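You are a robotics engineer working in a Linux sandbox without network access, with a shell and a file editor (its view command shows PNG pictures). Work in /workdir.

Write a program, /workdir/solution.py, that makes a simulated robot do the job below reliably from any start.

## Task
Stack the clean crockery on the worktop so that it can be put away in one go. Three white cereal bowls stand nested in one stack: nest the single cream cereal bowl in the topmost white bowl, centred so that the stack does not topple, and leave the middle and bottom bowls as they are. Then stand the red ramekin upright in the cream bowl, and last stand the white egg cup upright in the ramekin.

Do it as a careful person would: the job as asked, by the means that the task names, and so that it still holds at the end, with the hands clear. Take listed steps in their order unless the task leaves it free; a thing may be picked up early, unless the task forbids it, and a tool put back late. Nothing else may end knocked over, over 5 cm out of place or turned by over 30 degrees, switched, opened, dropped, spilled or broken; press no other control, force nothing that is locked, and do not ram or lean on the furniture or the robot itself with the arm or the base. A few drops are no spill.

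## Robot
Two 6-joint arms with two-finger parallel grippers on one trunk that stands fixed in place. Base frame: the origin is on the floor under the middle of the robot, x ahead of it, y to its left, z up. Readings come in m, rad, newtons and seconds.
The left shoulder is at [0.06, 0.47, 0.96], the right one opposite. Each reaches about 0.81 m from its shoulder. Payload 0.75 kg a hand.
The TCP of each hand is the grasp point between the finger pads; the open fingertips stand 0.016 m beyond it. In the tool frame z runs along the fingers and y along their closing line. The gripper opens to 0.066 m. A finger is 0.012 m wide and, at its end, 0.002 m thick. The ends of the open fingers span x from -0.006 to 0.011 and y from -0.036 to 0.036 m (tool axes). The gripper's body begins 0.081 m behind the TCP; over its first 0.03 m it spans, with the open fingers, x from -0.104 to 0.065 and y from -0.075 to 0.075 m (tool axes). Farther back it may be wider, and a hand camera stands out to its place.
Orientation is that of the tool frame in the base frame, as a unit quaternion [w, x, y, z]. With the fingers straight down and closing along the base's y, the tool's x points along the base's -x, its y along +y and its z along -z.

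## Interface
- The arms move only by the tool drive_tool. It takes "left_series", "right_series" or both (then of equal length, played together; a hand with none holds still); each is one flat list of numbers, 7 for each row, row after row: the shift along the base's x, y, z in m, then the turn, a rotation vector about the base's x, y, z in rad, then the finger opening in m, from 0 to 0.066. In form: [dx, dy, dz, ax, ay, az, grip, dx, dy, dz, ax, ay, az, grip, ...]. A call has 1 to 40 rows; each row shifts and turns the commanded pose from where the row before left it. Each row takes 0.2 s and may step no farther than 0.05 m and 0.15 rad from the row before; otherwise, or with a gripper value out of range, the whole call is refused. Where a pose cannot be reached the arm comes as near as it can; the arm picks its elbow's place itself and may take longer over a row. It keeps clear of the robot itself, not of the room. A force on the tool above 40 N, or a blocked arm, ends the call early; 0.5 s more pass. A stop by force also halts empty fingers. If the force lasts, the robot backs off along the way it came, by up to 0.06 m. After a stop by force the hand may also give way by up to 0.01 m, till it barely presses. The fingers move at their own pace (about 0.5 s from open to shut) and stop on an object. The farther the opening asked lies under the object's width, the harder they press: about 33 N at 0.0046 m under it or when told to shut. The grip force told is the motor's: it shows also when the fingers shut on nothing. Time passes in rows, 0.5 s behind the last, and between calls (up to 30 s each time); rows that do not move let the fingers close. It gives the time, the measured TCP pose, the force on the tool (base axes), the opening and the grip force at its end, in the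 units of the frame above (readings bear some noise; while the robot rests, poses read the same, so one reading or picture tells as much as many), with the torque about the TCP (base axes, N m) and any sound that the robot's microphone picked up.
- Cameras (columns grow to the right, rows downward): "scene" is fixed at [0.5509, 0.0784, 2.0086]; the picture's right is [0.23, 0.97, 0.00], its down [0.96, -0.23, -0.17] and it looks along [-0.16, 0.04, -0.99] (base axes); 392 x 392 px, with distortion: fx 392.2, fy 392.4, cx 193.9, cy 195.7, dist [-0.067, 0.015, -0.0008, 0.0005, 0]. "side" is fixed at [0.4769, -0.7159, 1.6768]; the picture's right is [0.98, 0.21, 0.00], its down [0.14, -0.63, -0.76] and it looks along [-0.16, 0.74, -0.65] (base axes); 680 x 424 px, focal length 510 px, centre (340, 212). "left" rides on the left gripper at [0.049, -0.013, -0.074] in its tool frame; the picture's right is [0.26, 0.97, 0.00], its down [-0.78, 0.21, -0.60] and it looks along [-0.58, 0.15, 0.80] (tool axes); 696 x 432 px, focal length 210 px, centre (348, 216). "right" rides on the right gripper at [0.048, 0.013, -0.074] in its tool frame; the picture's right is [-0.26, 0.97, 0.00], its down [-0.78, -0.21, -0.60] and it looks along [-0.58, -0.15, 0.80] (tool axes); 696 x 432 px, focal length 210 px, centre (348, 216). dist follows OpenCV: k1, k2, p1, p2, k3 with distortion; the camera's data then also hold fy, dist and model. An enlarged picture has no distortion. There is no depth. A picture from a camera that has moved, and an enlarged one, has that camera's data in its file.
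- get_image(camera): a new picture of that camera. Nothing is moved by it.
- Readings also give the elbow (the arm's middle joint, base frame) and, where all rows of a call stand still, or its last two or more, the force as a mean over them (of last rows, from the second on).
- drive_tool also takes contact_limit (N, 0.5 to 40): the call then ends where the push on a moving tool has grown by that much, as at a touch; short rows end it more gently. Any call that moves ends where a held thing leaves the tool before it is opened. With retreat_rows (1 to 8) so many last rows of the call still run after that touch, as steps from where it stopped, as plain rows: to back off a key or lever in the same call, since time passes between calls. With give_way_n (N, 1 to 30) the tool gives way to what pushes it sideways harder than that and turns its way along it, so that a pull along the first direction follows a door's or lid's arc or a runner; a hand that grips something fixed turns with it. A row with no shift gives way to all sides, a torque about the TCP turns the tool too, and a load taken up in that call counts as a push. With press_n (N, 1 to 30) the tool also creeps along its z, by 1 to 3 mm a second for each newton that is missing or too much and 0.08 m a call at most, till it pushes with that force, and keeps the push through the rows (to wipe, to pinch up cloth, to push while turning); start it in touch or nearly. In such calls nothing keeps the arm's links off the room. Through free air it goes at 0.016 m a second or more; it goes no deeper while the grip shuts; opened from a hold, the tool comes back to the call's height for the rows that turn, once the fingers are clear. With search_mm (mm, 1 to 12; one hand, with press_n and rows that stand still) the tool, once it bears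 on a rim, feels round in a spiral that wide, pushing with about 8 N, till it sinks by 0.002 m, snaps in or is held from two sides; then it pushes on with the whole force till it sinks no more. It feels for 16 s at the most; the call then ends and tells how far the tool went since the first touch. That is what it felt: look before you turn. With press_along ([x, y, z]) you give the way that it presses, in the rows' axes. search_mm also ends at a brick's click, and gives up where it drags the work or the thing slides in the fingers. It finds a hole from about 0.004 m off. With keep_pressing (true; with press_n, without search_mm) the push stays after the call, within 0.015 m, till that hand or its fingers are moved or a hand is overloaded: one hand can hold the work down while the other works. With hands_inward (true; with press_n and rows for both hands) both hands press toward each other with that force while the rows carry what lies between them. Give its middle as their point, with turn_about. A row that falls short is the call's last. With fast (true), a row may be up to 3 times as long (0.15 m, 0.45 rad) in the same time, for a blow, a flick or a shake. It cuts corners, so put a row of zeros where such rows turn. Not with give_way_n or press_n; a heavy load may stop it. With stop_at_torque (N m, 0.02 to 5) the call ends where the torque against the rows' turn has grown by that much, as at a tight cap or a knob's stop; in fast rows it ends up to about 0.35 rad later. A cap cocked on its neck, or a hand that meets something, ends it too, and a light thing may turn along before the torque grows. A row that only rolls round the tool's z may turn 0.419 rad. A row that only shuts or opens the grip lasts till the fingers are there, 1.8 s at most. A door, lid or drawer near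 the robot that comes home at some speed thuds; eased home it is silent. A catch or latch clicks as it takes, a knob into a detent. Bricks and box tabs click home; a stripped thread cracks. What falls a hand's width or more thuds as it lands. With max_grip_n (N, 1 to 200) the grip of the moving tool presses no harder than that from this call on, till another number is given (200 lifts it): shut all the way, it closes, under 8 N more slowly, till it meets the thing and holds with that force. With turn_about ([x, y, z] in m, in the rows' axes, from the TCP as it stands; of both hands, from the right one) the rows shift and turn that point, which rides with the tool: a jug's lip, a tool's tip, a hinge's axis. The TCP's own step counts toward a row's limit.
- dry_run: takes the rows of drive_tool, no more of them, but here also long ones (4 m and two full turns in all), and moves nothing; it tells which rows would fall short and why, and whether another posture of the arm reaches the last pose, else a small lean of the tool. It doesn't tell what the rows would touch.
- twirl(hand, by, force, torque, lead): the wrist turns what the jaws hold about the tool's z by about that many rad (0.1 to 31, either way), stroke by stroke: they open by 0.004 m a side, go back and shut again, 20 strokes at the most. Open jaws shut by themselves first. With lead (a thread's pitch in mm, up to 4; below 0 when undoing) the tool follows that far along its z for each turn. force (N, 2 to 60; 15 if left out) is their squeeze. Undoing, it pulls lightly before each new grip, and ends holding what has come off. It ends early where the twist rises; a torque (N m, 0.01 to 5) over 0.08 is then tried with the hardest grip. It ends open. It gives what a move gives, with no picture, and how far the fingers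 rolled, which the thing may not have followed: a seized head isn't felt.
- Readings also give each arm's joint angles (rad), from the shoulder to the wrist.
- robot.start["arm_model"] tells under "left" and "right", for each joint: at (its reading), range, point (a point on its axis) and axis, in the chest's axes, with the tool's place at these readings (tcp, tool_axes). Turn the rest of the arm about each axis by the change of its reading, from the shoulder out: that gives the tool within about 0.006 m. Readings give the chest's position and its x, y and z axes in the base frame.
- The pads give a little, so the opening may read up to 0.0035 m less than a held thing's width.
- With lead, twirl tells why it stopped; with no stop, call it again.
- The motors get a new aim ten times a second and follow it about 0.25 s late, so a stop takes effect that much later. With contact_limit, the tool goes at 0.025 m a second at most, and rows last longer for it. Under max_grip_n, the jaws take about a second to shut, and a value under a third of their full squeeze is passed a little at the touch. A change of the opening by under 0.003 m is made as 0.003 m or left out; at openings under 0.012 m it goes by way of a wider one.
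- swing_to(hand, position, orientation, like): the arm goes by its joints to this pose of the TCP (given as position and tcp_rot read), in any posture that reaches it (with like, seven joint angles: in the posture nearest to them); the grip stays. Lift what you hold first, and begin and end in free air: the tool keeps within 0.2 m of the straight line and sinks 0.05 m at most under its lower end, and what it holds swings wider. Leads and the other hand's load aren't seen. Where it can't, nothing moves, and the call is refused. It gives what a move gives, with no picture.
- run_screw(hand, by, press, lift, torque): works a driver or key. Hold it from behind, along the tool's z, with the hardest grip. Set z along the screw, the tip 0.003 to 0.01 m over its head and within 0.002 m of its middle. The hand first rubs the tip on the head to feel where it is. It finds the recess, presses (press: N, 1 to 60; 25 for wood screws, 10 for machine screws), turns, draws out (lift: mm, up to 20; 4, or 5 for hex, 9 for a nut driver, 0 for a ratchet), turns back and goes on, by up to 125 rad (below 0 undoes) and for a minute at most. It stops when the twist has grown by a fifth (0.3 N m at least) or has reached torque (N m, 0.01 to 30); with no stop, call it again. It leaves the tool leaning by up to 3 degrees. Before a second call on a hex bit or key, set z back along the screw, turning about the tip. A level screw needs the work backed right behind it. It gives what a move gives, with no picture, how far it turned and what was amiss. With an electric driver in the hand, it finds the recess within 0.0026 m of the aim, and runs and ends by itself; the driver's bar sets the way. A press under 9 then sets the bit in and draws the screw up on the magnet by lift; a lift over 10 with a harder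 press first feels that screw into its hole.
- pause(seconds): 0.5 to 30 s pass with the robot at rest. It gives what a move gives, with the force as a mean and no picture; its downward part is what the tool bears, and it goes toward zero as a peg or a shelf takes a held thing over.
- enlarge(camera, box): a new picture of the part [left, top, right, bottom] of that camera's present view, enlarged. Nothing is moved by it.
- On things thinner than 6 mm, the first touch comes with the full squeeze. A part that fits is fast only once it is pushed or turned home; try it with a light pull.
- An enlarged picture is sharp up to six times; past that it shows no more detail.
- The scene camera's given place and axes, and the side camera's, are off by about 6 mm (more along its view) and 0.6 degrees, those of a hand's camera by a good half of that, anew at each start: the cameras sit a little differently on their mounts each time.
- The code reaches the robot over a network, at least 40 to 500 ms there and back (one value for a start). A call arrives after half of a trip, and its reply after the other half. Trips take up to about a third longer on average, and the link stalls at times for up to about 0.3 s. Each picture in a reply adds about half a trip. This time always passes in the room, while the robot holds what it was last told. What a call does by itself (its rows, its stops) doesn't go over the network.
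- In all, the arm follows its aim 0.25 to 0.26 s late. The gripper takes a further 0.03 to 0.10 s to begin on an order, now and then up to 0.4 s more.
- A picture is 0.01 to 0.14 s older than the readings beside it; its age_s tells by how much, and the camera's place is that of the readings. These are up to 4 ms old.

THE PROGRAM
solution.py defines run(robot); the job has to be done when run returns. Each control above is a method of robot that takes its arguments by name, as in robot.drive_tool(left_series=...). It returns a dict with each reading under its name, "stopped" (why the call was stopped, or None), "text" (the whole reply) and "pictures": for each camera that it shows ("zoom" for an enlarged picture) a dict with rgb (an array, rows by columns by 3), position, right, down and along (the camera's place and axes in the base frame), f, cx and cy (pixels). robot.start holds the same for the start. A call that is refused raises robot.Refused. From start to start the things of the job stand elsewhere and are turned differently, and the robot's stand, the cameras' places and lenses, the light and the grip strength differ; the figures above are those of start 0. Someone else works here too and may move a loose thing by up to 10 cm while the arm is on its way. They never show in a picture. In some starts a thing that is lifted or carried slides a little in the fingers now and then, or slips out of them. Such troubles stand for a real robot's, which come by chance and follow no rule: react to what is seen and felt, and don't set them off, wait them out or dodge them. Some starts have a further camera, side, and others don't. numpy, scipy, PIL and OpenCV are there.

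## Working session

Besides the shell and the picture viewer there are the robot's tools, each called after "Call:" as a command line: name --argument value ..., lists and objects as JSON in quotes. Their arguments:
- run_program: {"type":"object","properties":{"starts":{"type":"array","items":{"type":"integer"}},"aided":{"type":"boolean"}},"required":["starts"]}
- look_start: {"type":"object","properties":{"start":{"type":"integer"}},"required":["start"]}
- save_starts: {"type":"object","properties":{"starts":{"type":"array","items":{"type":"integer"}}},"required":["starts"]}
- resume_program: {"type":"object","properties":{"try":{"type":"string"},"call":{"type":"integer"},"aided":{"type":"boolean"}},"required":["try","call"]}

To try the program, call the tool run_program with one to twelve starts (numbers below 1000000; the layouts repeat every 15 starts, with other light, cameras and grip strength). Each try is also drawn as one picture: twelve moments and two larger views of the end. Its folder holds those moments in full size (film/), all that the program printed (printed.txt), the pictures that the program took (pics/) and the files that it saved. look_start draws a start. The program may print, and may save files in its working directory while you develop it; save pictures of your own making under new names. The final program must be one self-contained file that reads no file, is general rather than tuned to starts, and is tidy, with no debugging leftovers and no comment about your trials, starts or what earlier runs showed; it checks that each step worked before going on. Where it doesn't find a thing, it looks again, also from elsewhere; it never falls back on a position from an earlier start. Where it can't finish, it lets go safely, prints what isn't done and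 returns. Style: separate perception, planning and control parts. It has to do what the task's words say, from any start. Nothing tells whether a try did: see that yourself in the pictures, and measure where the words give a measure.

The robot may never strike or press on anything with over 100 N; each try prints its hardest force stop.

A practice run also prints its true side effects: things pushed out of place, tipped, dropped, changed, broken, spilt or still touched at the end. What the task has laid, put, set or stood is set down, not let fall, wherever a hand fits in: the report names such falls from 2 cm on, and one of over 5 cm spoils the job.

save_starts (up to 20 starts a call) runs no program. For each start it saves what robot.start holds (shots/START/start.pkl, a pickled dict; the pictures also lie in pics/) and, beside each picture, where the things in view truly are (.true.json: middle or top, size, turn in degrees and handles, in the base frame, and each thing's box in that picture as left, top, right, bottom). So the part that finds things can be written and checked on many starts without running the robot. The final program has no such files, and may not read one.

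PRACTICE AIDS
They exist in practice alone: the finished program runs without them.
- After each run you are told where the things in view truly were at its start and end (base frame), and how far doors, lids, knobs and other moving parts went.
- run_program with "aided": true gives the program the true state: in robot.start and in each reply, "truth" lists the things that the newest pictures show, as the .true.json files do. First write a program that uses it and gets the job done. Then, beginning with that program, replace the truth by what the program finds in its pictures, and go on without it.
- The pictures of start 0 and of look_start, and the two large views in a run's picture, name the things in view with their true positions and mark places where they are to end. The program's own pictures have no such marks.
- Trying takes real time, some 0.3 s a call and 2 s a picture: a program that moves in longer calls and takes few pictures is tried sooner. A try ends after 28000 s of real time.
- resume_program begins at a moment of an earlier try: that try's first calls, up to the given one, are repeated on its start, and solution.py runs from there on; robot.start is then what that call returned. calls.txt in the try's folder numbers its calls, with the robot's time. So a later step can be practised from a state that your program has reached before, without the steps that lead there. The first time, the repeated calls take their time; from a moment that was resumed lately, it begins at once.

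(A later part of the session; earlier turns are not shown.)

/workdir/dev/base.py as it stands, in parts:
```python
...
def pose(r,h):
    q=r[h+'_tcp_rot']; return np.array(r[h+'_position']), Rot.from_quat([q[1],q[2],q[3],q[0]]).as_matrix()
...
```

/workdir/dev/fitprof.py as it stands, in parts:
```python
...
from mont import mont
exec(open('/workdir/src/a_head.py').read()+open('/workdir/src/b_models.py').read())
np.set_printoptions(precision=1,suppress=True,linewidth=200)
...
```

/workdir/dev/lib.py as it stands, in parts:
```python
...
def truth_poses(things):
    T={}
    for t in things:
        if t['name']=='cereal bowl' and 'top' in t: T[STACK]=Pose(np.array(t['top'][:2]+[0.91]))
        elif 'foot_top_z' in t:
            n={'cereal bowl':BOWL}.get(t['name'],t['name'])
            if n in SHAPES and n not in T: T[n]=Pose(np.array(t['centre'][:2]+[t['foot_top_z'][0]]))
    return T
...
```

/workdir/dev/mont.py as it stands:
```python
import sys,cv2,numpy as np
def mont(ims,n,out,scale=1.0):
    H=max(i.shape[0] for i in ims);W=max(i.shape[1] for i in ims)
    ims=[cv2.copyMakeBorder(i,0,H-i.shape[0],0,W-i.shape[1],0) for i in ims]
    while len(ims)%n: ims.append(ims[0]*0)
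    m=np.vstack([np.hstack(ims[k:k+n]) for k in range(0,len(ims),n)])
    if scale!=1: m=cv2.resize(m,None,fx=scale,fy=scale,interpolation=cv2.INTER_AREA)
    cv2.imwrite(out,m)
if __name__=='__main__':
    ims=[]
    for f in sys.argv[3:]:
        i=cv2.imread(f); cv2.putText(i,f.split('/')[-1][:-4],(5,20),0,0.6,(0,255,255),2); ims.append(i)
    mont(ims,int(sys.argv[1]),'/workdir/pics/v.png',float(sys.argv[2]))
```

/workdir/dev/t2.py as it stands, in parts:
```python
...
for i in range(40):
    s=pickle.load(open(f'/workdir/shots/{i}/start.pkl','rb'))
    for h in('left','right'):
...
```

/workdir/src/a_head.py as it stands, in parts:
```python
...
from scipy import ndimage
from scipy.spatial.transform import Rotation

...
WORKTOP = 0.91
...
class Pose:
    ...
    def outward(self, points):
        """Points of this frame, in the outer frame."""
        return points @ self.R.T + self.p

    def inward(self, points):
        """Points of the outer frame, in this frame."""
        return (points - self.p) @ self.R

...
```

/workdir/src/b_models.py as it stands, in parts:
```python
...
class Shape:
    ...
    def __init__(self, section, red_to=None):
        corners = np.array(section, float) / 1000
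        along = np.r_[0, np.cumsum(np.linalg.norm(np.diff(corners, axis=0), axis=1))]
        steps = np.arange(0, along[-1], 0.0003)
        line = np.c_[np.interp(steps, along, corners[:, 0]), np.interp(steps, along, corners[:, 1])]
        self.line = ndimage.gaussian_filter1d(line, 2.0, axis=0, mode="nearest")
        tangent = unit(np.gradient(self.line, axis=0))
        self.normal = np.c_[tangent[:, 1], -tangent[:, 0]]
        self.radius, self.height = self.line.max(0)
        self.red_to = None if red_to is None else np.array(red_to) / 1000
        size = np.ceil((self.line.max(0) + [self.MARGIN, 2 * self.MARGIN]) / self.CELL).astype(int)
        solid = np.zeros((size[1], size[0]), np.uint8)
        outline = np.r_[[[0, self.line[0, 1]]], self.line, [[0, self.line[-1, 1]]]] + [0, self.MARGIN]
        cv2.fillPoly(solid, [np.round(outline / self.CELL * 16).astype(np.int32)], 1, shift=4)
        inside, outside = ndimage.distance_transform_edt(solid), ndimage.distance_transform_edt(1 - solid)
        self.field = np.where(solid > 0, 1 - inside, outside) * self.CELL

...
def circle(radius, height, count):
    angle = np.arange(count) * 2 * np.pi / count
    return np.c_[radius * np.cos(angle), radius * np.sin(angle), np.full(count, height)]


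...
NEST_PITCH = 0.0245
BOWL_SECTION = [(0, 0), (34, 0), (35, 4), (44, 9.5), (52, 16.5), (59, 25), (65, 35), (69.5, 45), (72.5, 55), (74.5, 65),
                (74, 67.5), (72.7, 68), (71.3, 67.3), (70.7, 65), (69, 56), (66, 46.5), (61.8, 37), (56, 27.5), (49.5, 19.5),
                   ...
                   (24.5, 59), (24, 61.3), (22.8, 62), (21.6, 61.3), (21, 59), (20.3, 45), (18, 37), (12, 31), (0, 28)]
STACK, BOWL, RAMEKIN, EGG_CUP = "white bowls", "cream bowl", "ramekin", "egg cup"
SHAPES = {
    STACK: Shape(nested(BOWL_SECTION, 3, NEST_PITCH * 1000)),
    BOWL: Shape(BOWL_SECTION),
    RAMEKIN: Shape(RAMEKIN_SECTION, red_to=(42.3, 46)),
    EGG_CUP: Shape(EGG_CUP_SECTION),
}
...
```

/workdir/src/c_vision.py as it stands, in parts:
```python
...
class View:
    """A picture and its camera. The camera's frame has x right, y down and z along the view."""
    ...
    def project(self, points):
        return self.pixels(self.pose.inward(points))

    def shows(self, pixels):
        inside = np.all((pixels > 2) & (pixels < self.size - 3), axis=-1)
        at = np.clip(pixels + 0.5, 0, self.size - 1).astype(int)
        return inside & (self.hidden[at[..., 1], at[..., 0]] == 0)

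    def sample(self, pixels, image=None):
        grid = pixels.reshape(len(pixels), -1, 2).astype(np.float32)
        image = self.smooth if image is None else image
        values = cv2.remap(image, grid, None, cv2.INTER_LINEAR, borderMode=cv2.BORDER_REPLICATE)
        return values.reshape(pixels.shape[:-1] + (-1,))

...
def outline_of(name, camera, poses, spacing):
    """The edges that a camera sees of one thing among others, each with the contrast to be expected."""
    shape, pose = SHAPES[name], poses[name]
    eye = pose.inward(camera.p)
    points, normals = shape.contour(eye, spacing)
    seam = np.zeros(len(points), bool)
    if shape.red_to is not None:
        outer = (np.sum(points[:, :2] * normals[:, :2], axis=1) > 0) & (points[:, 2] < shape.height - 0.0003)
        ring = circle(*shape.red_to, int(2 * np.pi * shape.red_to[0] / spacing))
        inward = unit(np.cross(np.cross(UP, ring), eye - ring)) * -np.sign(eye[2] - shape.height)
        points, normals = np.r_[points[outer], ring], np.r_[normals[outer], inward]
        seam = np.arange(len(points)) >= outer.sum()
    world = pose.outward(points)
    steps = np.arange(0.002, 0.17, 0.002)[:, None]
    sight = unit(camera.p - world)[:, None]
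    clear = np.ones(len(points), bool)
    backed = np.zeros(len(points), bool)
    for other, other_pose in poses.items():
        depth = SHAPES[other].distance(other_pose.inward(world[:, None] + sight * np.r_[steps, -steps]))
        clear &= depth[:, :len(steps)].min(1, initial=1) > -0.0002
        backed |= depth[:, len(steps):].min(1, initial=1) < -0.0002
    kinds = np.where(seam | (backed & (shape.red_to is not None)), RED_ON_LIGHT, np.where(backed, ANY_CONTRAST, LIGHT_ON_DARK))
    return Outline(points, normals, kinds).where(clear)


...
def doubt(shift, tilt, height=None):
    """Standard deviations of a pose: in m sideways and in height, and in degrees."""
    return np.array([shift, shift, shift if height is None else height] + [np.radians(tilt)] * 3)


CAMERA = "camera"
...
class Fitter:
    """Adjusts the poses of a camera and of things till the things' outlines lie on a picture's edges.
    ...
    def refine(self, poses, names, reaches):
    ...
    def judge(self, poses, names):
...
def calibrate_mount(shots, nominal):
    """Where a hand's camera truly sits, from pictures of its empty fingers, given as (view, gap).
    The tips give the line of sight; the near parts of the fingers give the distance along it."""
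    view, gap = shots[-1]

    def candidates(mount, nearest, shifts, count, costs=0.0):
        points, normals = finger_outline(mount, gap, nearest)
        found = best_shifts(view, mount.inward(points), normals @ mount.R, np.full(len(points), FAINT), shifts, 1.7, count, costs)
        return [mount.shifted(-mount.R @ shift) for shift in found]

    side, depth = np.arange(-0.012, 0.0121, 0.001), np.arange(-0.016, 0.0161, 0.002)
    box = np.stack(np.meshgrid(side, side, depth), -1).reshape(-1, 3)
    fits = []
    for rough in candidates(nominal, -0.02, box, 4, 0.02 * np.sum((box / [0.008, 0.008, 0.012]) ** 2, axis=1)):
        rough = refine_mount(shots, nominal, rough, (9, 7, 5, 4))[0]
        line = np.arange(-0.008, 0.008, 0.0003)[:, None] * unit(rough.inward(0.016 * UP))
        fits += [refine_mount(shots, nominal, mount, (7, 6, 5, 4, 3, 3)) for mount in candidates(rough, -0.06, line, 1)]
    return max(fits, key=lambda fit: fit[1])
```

View /workdir/pics/v.png

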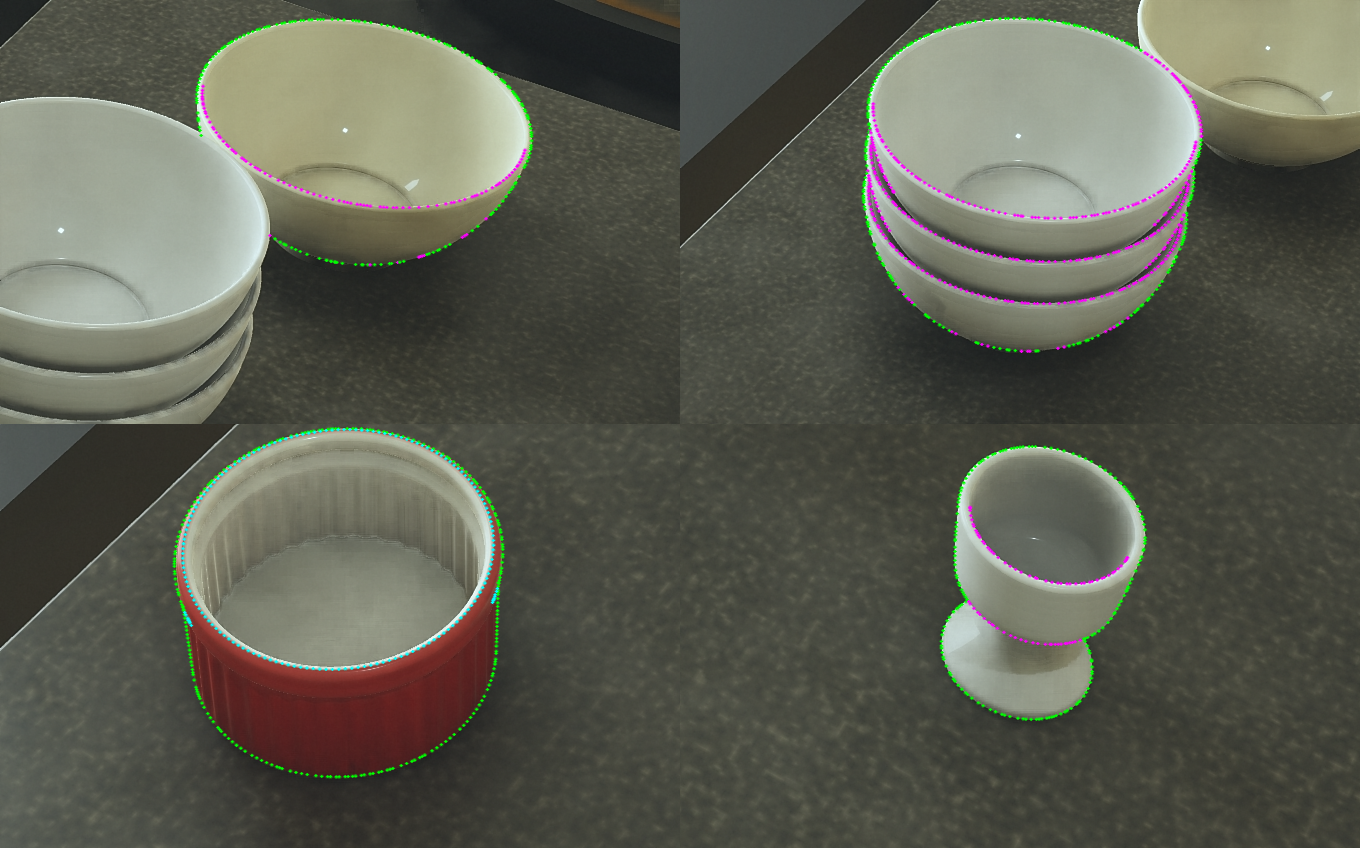

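```bash
cd /workdir; python3 - <<'E'
s=open('src/b_models.py').read()
old=s[s.index("BOWL_SECTION = ["):s.index("STACK, BOWL, RAMEKIN")]
new='''BOWL_SECTION = [(0, 0), (30, 0), (32, 1), (33.5, 5), (42.8, 11), (50.8, 17.6), (58.2, 25.6), (64.7, 35.2), (69.4, 45),
                (72.5, 55), (74.5, 65), (74, 67.4), (72.9, 68), (71.9, 67.2), (71.6, 64.8), (69.4, 55.8), (66.2, 46.4),
                (61.8, 37), (55.8, 27.7), (48.8, 20), (41.5, 14.2), (32, 9.3), (29, 8), (0, 8)]
RAMEKIN_SECTION = [(0, 0), (39.3, 0), (42.4, 1.5), (42.9, 8), (43.2, 22), (43.5, 36), (44.3, 39), (44.7, 43), (43.6, 45.3),
                   (42, 46), (40.4, 45.3), (39.6, 43), (39.3, 36), (38, 10), (36, 7.5), (0, 7.5)]
EGG_CUP_SECTION = [(0, 0), (20, 0), (21.1, 1.5), (20.2, 3.5), (14.3, 8.3), (10.5, 14.4), (10.2, 18.8), (12.3, 24.8),
                   (17.7, 30.3), (21.9, 36), (23.4, 45), (24.6, 59), (24.3, 61.5), (22.9, 62), (21.7, 61.2), (21.3, 59),
                   (20.5, 45), (18.1, 37), (12, 31), (0, 28)]
'''
s=s.replace(old,new).replace("red_to=(42.3, 46)","red_to=(42.2, 46)")
s=s.replace('''        line = np.c_[np.interp(steps, along, corners[:, 0]), np.interp(steps, along, corners[:, 1])]
        self.line = ndimage.gaussian_filter1d(line, 2.0, axis=0, mode="nearest")
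''','''        self.line = ndimage.gaussian_filter1d(PchipInterpolator(along, corners)(steps), 1.5, axis=0, mode="nearest")
''')
open('src/b_models.py','w').write(s)
s=open('src/a_head.py').read()
open('src/a_head.py','w').write(s.replace("from scipy.spatial","from scipy.interpolate import PchipInterpolator\nfrom scipy.spatial"))
s=open('src/c_vision.py').read()
s=s.replace("backed |= depth[:, len(steps):].min(1, initial=1) < -0.0002","backed |= depth[:, len(steps):].min(1, initial=1) < -0.0004")
open('src/c_vision.py','w').write(s)
E
cat > src/d_survey.py <<'E'
# ---------------------------------------------------------------- perception: finding things

class Plan_:
    pass


SEARCH_AREA = ((0.2, 0.85), (-0.7, 0.65))


def rim_places(view, name, foot, count):
    """The likeliest places of an upright thing whose foot is at that height, by the ring of its rim."""
    shape, cell = SHAPES[name], 0.0025
    xs, ys = (np.arange(low, high, cell) for low, high in SEARCH_AREA)
    grid = np.stack(np.meshgrid(xs, ys, [foot + shape.height], indexing="ij"), -1)[:, :, 0]
    pixels = view.project(grid)
    top = cv2.GaussianBlur(view.sample(pixels, view.rgb), (0, 0), 1.0)
    shown = view.shows(pixels) & (view.pose.inward(grid)[..., 2] > 0.03)
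    slopes = np.gradient(top[..., 0])
    redness = np.clip((top[..., 0] - top[..., 1]) / (top[..., 0] + 20) - 0.2, 0, 0.15) / 0.15
    score = np.zeros(shown.shape)
    ring = circle(shape.radius / cell, 0, 32)[:, :2]
    for offset in ring:
        fall = np.maximum(-(slopes[0] * offset[0] + slopes[1] * offset[1]) / np.linalg.norm(offset), 0)
        edge = fall / (fall + 4 + 0.08 * top[..., 0])
        if shape.red_to is not None:
            edge = (edge + cv2.dilate(redness, np.ones((3, 3)))) / 2
        score += ndimage.shift(edge * shown, -offset, order=1) / len(ring)
    peaks = np.argwhere((score == ndimage.maximum_filter(score, int(shape.radius / cell) * 2 + 1)) & (score > 0.12))
    peaks = sorted(peaks, key=lambda at: -score[tuple(at)])[:count]
    return [Pose(np.array([xs[i], ys[j], foot])) for i, j in peaks]


def colours_on(view, pose, radius, height):
    pixels = view.project(pose.outward(circle(radius, height, 48)))
    return view.sample(pixels[view.shows(pixels)][:, None])[:, 0] if view.shows(pixels).any() else np.zeros((1, 3))


def inside_colour(view, name, pose):
    shape = SHAPES[name]
    return np.median(colours_on(view, pose, 0.75 * shape.radius, shape.height), axis=0)


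def warmth(colour):
    return (colour[..., 0] - colour[..., 2]) / (colour[..., 0] + colour[..., 2] + 10)


E
cat > dev/t5.py <<'E'
from lib import *
for i in range(40):
    s=pickle.load(open(f'/workdir/shots/{i}/start.pkl','rb')); v=View(s['pictures']['scene'])
    T=truth_poses(json.load(open(f'/workdir/shots/{i}/pics/000_scene.true.json'))['things']); o=f'{i:2d} '
    for n in SHAPES:
        c=[]
        for p in rim_places(v,n,WORKTOP,6):
            F=Fitter(v,{CAMERA:v.pose,n:p},{CAMERA:doubt(1e-4,.01),n:doubt(0.01,0.2,0.002)})
            f=F.judge(F.refine(F.beliefs,[n],(4,3,2)),[n]); q=f.poses[n]
            hit=[m for m in T if np.linalg.norm((q.p-T[m].p)[:2])<0.035]
            col=inside_colour(v,n,q); bg=np.median(colours_on(v,q,SHAPES[n].radius+0.02,0.02),0)
            c.append((f.support[n],hit[0][0] if hit else '-',warmth(col),col.mean(),warmth(bg),bg.mean()))
        k=[x[1] for x in c].index(n[0]) if n[0] in [x[1] for x in c] else -1
        t=c[k]; rest=sorted([x for x in c if x[1]=='-'],reverse=True)[:1]
        o+=f'| {n[0]}{k} {t[0]:.2f} w{t[2]:.2f}'+(f' i{t[3]:.0f} b{t[4]:.2f},{t[5]:.0f}' if n==EGG_CUP else '')+''.join(f' ({x[0]:.2f}'+(f' w{x[2]:.2f} i{x[3]:.0f} b{x[4]:.2f},{x[5]:.0f})' if n==EGG_CUP else ')') for x in rest)
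    print(o)
E
cd dev; time python3 t5.py
```

```text
 0 | w1 0.99 w0.13 (0.53)| c0 1.00 w0.23 (0.49)| r0 0.70 w0.18 (0.41)| e2 0.96 w0.15 i86 b0.14,59 (0.75 w0.10 i161 b0.33,57)
 1 | w1 0.87 w0.10 (0.48)| c0 0.94 w0.20 (0.51)| r0 1.00 w0.12 (0.49)| e0 1.00 w0.10 i95 b0.12,61 (0.57 w0.41 i127 b0.34,73)
 2 | w1 0.84 w0.10 (0.41)| c0 0.90 w0.19 (0.42)| r0 0.77 w0.15 (0.62)| e2 0.36 w0.11 i99 b0.10,56 (0.63 w0.11 i151 b0.27,56)
 3 | w1 0.89 w0.08 (0.43)| c0 0.98 w0.18 (0.53)| r0 0.89 w0.13 (0.35)| e3 0.35 w0.10 i146 b0.11,100 (0.61 w0.14 i193 b0.39,98)
 4 | w1 0.80 w0.10 (0.44)| c0 0.99 w0.18 (0.50)| r0 0.92 w0.13 (0.53)| e0 1.00 w0.10 i112 b0.11,78 (0.65 w0.08 i175 b0.11,66)
 5 | w1 0.92 w0.06 (0.40)| c0 0.99 w0.14 (0.39)| r0 0.93 w0.10 (0.44)| e-1 0.31 w0.18 i133 b0.14,69 (0.53 w0.19 i152 b0.30,77)
 6 | w1 0.86 w0.13 (0.40)| c0 0.97 w0.25 (0.40)| r0 0.25 w0.21 (0.43)| e-1 0.29 w0.18 i132 b0.19,106 (0.96 w0.17 i155 b0.21,68)
 7 | w1 0.93 w0.13 (0.56)| c0 1.00 w0.23 (0.63)| r0 0.78 w0.16 (0.44)| e0 0.99 w0.12 i95 b0.15,57 (0.65 w0.28 i120 b0.16,73)
 8 | w1 0.92 w0.19 (0.53)| c0 1.00 w0.29 (0.90)| r0 0.73 w0.21 (0.55)| e1 0.96 w0.14 i71 b0.16,38 (0.68 w0.18 i124 b0.24,43)
 9 | w1 0.92 w0.13 (0.38)| c0 0.97 w0.22 (0.32)| r0 0.78 w0.16 (0.37)| e2 0.98 w0.13 i76 b0.15,48 (0.54 w0.20 i103 b0.22,60)
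10 | w1 0.89 w0.08 (0.45)| c0 0.98 w0.16 (0.55)| r0 1.00 w0.10 (0.52)| e-1 0.43 w0.10 i154 b0.18,104 (0.60 w0.01 i247 b0.20,99)
11 | w1 1.00 w0.12 (0.53)| c0 1.00 w0.23 (0.90)| r0 0.89 w0.15 (0.46)| e1 0.97 w0.11 i105 b0.14,67 (0.69 w0.41 i135 b0.32,66)
12 | w0 1.00 w0.09 (0.45)| c0 0.98 w0.17 (0.50)| r0 0.89 w0.14 (0.56)| e0 0.99 w0.12 i125 b0.13,95 (0.58 w0.42 i79 b0.35,70)
13 | w1 0.94 w0.12 (0.49)| c0 0.98 w0.23 (0.60)| r0 0.82 w0.17 (0.56)| e-1 0.50 w0.16 i124 b0.13,70 (0.73 w0.11 i183 b0.21,64)
14 | w1 0.91 w0.09 (0.35)| c0 1.00 w0.20 (0.34)| r0 0.86 w0.14 (0.59)| e3 0.41 w0.11 i106 b0.11,66 (0.65 w0.15 i123 b0.12,70)
15 | w1 0.91 w0.11 (0.45)| c0 0.92 w0.19 (0.49)| r0 0.99 w0.15 (0.39)| e2 0.35 w0.09 i125 b0.13,83 (0.67 w0.11 i191 b0.39,98)
16 | w1 0.93 w0.08 (0.39)| c0 1.00 w0.19 (0.42)| r0 0.89 w0.13 (0.56)| e5 0.97 w0.08 i84 b0.10,59 (0.73 w0.12 i146 b0.27,64)
17 | w1 0.88 w0.07 (0.40)| c0 1.00 w0.16 (0.66)| r0 0.65 w0.10 (0.51)| e-1 0.66 w0.21 i174 b0.12,133 (0.78 w0.29 i140 b0.14,111)
18 | w1 0.92 w0.09 (0.57)| c0 0.99 w0.19 (0.67)| r0 0.87 w0.12 (0.37)| e-1 0.63 w0.21 i171 b0.28,72 (0.63 w0.21 i171 b0.28,72)
19 | w1 0.88 w0.11 (0.44)| c0 1.00 w0.19 (0.71)| r0 0.62 w0.14 (0.46)| e3 0.41 w0.09 i82 b0.07,47 (0.57 w0.06 i209 b0.13,67)
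20 | w1 0.91 w0.09 (0.52)| c0 0.98 w0.18 (0.62)| r0 0.85 w0.13 (0.53)| e5 0.96 w0.11 i118 b0.13,79 (0.68 w0.12 i154 b0.11,117)
21 | w1 0.78 w0.04 (0.38)| c0 0.92 w0.14 (0.37)| r0 0.87 w0.08 (0.36)| e0 0.29 w0.05 i104 b0.09,52 (0.51 w0.26 i78 b0.16,80)
22 | w1 0.92 w0.11 (0.53)| c0 1.00 w0.22 (0.56)| r0 0.71 w0.17 (0.57)| e0 0.98 w0.12 i81 b0.12,53 (0.77 w0.09 i181 b0.29,62)
23 | w1 0.94 w0.06 (0.47)| c0 1.00 w0.15 (0.67)| r0 0.88 w0.11 (0.46)| e4 0.52 w0.06 i147 b0.04,109 (0.59 w0.23 i154 b0.38,83)
24 | w1 0.93 w0.07 (0.40)| c0 0.97 w0.18 (0.43)| r0 0.80 w0.12 (0.46)| e1 0.31 w0.11 i84 b0.09,57 (0.56 w0.02 i233 b0.18,73)
25 | w1 0.92 w0.05 (0.40)| c0 0.98 w0.13 (0.71)| r0 0.93 w0.10 (0.42)| e0 0.39 w0.04 i159 b0.11,75 (0.46 w0.17 i126 b0.28,76)
26 | w1 0.98 w0.07 (0.41)| c0 0.96 w0.16 (0.46)| r0 1.00 w0.10 (0.45)| e2 0.99 w0.07 i124 b0.08,98 (0.53 w0.34 i153 b0.28,74)
27 | w1 0.99 w0.12 (0.44)| c0 1.00 w0.21 (0.55)| r0 0.73 w0.15 (0.32)| e4 0.52 w0.10 i105 b0.10,81 (0.71 w0.23 i141 b0.39,68)
28 | w1 0.92 w0.11 (0.46)| c0 1.00 w0.23 (0.45)| r0 0.74 w0.14 (0.48)| e-1 0.45 w0.07 i202 b0.17,95 (0.67 w0.03 i243 b0.16,70)
29 | w1 0.77 w0.13 (0.42)| c0 0.85 w0.21 (0.44)| r0 0.72 w0.17 (0.39)| e2 0.28 w0.13 i148 b0.14,83 (0.44 w0.13 i191 b0.31,65)
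30 | w1 0.90 w0.08 (0.60)| c0 0.92 w0.17 (0.57)| r0 0.94 w0.12 (0.43)| e2 0.32 w0.07 i158 b0.09,90 (0.63 w0.13 i178 b0.39,96)
31 | w1 0.67 w0.11 (0.45)| c0 0.75 w0.20 (0.60)| r0 0.82 w0.13 (0.40)| e1 0.58 w0.10 i105 b0.12,76 (0.54 w0.06 i224 b0.26,74)
32 | w1 0.93 w0.03 (0.53)| c0 1.00 w0.14 (0.61)| r0 0.78 w0.08 (0.50)| e-1 0.66 w0.10 i137 b0.22,71 (0.66 w0.10 i137 b0.22,71)
33 | w1 0.93 w0.07 (0.44)| c0 0.99 w0.18 (0.58)| r0 0.73 w0.11 (0.45)| e2 0.38 w0.07 i88 b0.08,60 (0.73 w0.12 i101 b0.17,71)
34 | w1 0.86 w0.08 (0.48)| c0 0.85 w0.16 (0.47)| r0 0.59 w0.11 (0.50)| e3 0.92 w0.07 i114 b0.10,77 (0.71 w0.10 i135 b0.12,83)
35 | w1 1.00 w0.08 (0.57)| c0 1.00 w0.19 (0.85)| r0 0.79 w0.13 (0.58)| e4 0.98 w0.07 i92 b0.07,66 (0.83 w0.31 i97 b0.31,55)
36 | w1 0.90 w0.07 (0.35)| c0 0.99 w0.16 (0.53)| r0 0.89 w0.10 (0.40)| e0 0.26 w0.08 i137 b0.12,73 (0.37 w0.16 i131 b0.18,125)
37 | w1 0.91 w0.09 (0.43)| c0 0.90 w0.21 (0.64)| r0 0.95 w0.13 (0.61)| e0 0.95 w0.08 i73 b0.11,46 (0.60 w0.08 i115 b0.12,73)
38 | w1 0.88 w0.12 (0.66)| c0 0.99 w0.23 (0.76)| r0 0.88 w0.16 (0.54)| e5 0.49 w0.10 i104 b0.12,73 (0.74 w0.24 i121 b0.32,53)
39 | w1 0.90 w0.17 (0.52)| c0 0.98 w0.26 (0.48)| r0 0.72 w0.21 (0.49)| e0 0.98 w0.18 i71 b0.18,45 (0.69 w0.29 i92 b0.31,50)
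real	0m37.609s
user	0m36.803s
sys	0m1.055s
```

```bash
cd /workdir; ls; ls src dev runs; wc -l src/*; cat src/a_head.py src/b_models.py
```

```text
dev
pics
runs
shots
solution.py
src
start0
tools_list.py
dev:
base.py
fitprof.py
grid.py
lib.py
mont.py
prof.py
t1.py
t2.py
t3.py
t4.py
t5.py

runs:
002_start0
003_start5

src:
a_head.py
b_models.py
c_vision.py
d_survey.py
   77 src/a_head.py
  113 src/b_models.py
  339 src/c_vision.py
   46 src/d_survey.py
  575 total
"""Stack the crockery: cream bowl into the white stack, ramekin into it, egg cup into the ramekin.

Models      shapes of the crockery and of the hand, kinematics of the arms
Perception  outlines of those shapes are fitted to the edges in the pictures
Planning    choice of arm, grasp and way, by reach and clearance
Control     moves, guided by the hand's camera, and the check after each step
"""
import itertools
from dataclasses import dataclass, field, replace

import cv2
import numpy as np
from scipy import ndimage
from scipy.interpolate import PchipInterpolator
from scipy.spatial.transform import Rotation

UP = np.array([0.0, 0.0, 1.0])
WORKTOP = 0.91
OPEN = 0.066


def turn(vector):
    """Rotation matrix of a rotation vector."""
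    return Rotation.from_rotvec(vector).as_matrix()


def turn_vector(matrix):
    return Rotation.from_matrix(matrix).as_rotvec()


def unit(vector):
    return vector / np.maximum(np.linalg.norm(vector, axis=-1, keepdims=True), 1e-12)


def angle_between(a, b):
    return float(np.arccos(np.clip(a @ b, -1.0, 1.0)))


def turn_onto(a, b):
    """The smallest rotation that takes direction a to direction b."""
    return turn(unit(np.cross(a, b)) * angle_between(a, b))


@dataclass(frozen=True)
class Pose:
    p: np.ndarray
    R: np.ndarray = field(default_factory=lambda: np.eye(3))

    def __matmul__(self, other):
        return Pose(self.p + self.R @ other.p, self.R @ other.R)

    def inverse(self):
        return Pose(-self.R.T @ self.p, self.R.T)

    def outward(self, points):
        """Points of this frame, in the outer frame."""
        return points @ self.R.T + self.p

    def inward(self, points):
        """Points of the outer frame, in this frame."""
        return (points - self.p) @ self.R

    def shifted(self, shift):
        return Pose(self.p + shift, self.R)

    def towards(self, other, share):
        return Pose(self.p + share * (other.p - self.p), turn(share * turn_vector(other.R @ self.R.T)) @ self.R)

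    @property
    def axis(self):
        return self.R[:, 2]

    @property
    def tilt(self):
        return angle_between(self.axis, UP)


# ---------------------------------------------------------------- models

class Shape:
    """A body of revolution. Its section (radius, height in mm) runs from the middle of the foot
    up the outside, over the rim and down the inside. The origin is the middle of the foot.
    red_to is the place in the section where a red outside meets the white inside."""
    CELL = 0.0005
    MARGIN = 0.02

    def __init__(self, section, red_to=None):
        corners = np.array(section, float) / 1000
        along = np.r_[0, np.cumsum(np.linalg.norm(np.diff(corners, axis=0), axis=1))]
        steps = np.arange(0, along[-1], 0.0003)
        self.line = ndimage.gaussian_filter1d(PchipInterpolator(along, corners)(steps), 1.5, axis=0, mode="nearest")
        tangent = unit(np.gradient(self.line, axis=0))
        self.normal = np.c_[tangent[:, 1], -tangent[:, 0]]
        self.radius, self.height = self.line.max(0)
        self.red_to = None if red_to is None else np.array(red_to) / 1000
        size = np.ceil((self.line.max(0) + [self.MARGIN, 2 * self.MARGIN]) / self.CELL).astype(int)
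        solid = np.zeros((size[1], size[0]), np.uint8)
        outline = np.r_[[[0, self.line[0, 1]]], self.line, [[0, self.line[-1, 1]]]] + [0, self.MARGIN]
        cv2.fillPoly(solid, [np.round(outline / self.CELL * 16).astype(np.int32)], 1, shift=4)
        inside, outside = ndimage.distance_transform_edt(solid), ndimage.distance_transform_edt(1 - solid)
        self.field = np.where(solid > 0, 1 - inside, outside) * self.CELL

    def distance(self, points):
        """Signed distance from the surface, for points in the shape's frame."""
        r = np.hypot(points[..., 0], points[..., 1]) / self.CELL
        z = (points[..., 2] + self.MARGIN) / self.CELL
        ri, zi = np.minimum(r, self.field.shape[1] - 1), np.clip(z, 0, self.field.shape[0] - 1)
        return self.field[(zi + 0.5).astype(int), (ri + 0.5).astype(int)] + np.hypot(r - ri, z - zi) * self.CELL

    def contour(self, eye, spacing):
        """Points where lines of sight from the eye graze the surface, and the normals there."""
        reach, bearing = max(np.hypot(eye[0], eye[1]), 1e-6), np.arctan2(eye[1], eye[0])
        (r, z), (nr, nz) = self.line.T, self.normal.T
        level = nr * r + nz * (z - eye[2])
        angles = np.arange(0.25, np.pi * self.radius / spacing * 2) * spacing / self.radius / 2
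        facing = level[:, None] - (nr * reach)[:, None] * np.cos(angles)
        row, column = np.nonzero(facing[:-1] * facing[1:] < 0)
        share = facing[row, column] / (facing[row, column] - facing[row + 1, column])
        steep = np.nonzero(np.abs(level) < np.abs(nr) * reach)[0]
        index = np.r_[row + share, steep]
        angle = np.r_[angles[column], np.arccos(level[steep] / (nr[steep] * reach))]
        index, angle = np.r_[index, index], bearing + np.r_[angle, -angle]
        r, z, nr, nz = (np.interp(index, np.arange(len(v)), v) for v in (r, z, nr, nz))
        points = np.c_[r * np.cos(angle), r * np.sin(angle), z]
        normals = np.c_[nr * np.cos(angle), nr * np.sin(angle), nz]
        cells = np.round(np.c_[points / spacing, normals * 0.9]).astype(int)
        keep = np.unique(cells, axis=0, return_index=True)[1]
        return points[keep], normals[keep]

    def skin(self, spacing=0.012):
        """Points all over the surface."""
        rows = self.line[:: int(spacing / 0.0003 / 2)]
        return np.concatenate([circle(r, z, max(3, int(2 * np.pi * r / spacing))) for r, z in rows])


def circle(radius, height, count):
    angle = np.arange(count) * 2 * np.pi / count
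    return np.c_[radius * np.cos(angle), radius * np.sin(angle), np.full(count, height)]


def nested(section, count, pitch):
    """The section of so many bowls in a stack, as one body."""
    rim = int(np.argmax([z for _, z in section]))
    outside, inside = section[:rim], section[rim:]
    seam = section[rim][1] - 13
    whole = []
    for level in range(count):
        part = [c for c in outside if level == 0 or c[1] >= seam - pitch]
        part += [c for c in inside if level == count - 1 or c[1] >= seam]
        whole += [(r, z + level * pitch) for r, z in part]
    return whole


NEST_PITCH = 0.0245
BOWL_SECTION = [(0, 0), (30, 0), (32, 1), (33.5, 5), (42.8, 11), (50.8, 17.6), (58.2, 25.6), (64.7, 35.2), (69.4, 45),
                (72.5, 55), (74.5, 65), (74, 67.4), (72.9, 68), (71.9, 67.2), (71.6, 64.8), (69.4, 55.8), (66.2, 46.4),
                (61.8, 37), (55.8, 27.7), (48.8, 20), (41.5, 14.2), (32, 9.3), (29, 8), (0, 8)]
RAMEKIN_SECTION = [(0, 0), (39.3, 0), (42.4, 1.5), (42.9, 8), (43.2, 22), (43.5, 36), (44.3, 39), (44.7, 43), (43.6, 45.3),
                   (42, 46), (40.4, 45.3), (39.6, 43), (39.3, 36), (38, 10), (36, 7.5), (0, 7.5)]
EGG_CUP_SECTION = [(0, 0), (20, 0), (21.1, 1.5), (20.2, 3.5), (14.3, 8.3), (10.5, 14.4), (10.2, 18.8), (12.3, 24.8),
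                   (17.7, 30.3), (21.9, 36), (23.4, 45), (24.6, 59), (24.3, 61.5), (22.9, 62), (21.7, 61.2), (21.3, 59),
                   (20.5, 45), (18.1, 37), (12, 31), (0, 28)]
STACK, BOWL, RAMEKIN, EGG_CUP = "white bowls", "cream bowl", "ramekin", "egg cup"
SHAPES = {
    STACK: Shape(nested(BOWL_SECTION, 3, NEST_PITCH * 1000)),
    BOWL: Shape(BOWL_SECTION),
    RAMEKIN: Shape(RAMEKIN_SECTION, red_to=(42.2, 46)),
    EGG_CUP: Shape(EGG_CUP_SECTION),
}

# One finger in mm: tool x, outward from the gap, tool z. Its edges, and the convex pieces that it is made of.
FINGER_BACK = [(8.9, -0.1, 15.5), (18.7, 6.0, -37.2), (20.7, 5.8, -40.6), (26.5, 6.7, -46.4), (27.9, 7.2, -50.2),
               (27.3, 7.9, -53.2)]
FINGER_EDGES = [
    [(-24.6, 6.3, -51.3), (-0.8, -0.3, 14.9)] + FINGER_BACK,
    [(8.7, 2.3, 15.5), (19.4, 24.1, -36.7)],
    [(17.5, 7.0, -51.0), (10.7, 6.2, -43.8), (2.7, 1.7, -2.1), (-16.8, 7.0, -56.4), (18.1, 6.0, -56.6)],
]
FINGER_BLADE = [(-0.8, 0, 15.5), (8.9, 0, 15.5), (-0.8, 2.3, 15.5), (8.9, 2.3, 15.5),
                (-19.5, 5, -37), (19, 6, -37), (-19.5, 24, -37), (19.4, 24, -37)]
FINGER_ROOT = [(x, y, z) for y in (6, 26.5) for x, z in ((19, -37), (26.5, -45.5), (28.5, -51), (26, -57), (-25, -54), (-19.5, -37))]
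FINGER_BASE = list(itertools.product((-19, 19.5), (7, 26.5), (-55, -81)))


def on_fingers(points_mm, gap):
    """Points of one finger, placed on both fingers, in the tool's frame."""
    points = np.array(points_mm, float) / 1000 + [0, gap / 2, 0]
    return [points, points * [1, -1, 1]]
```

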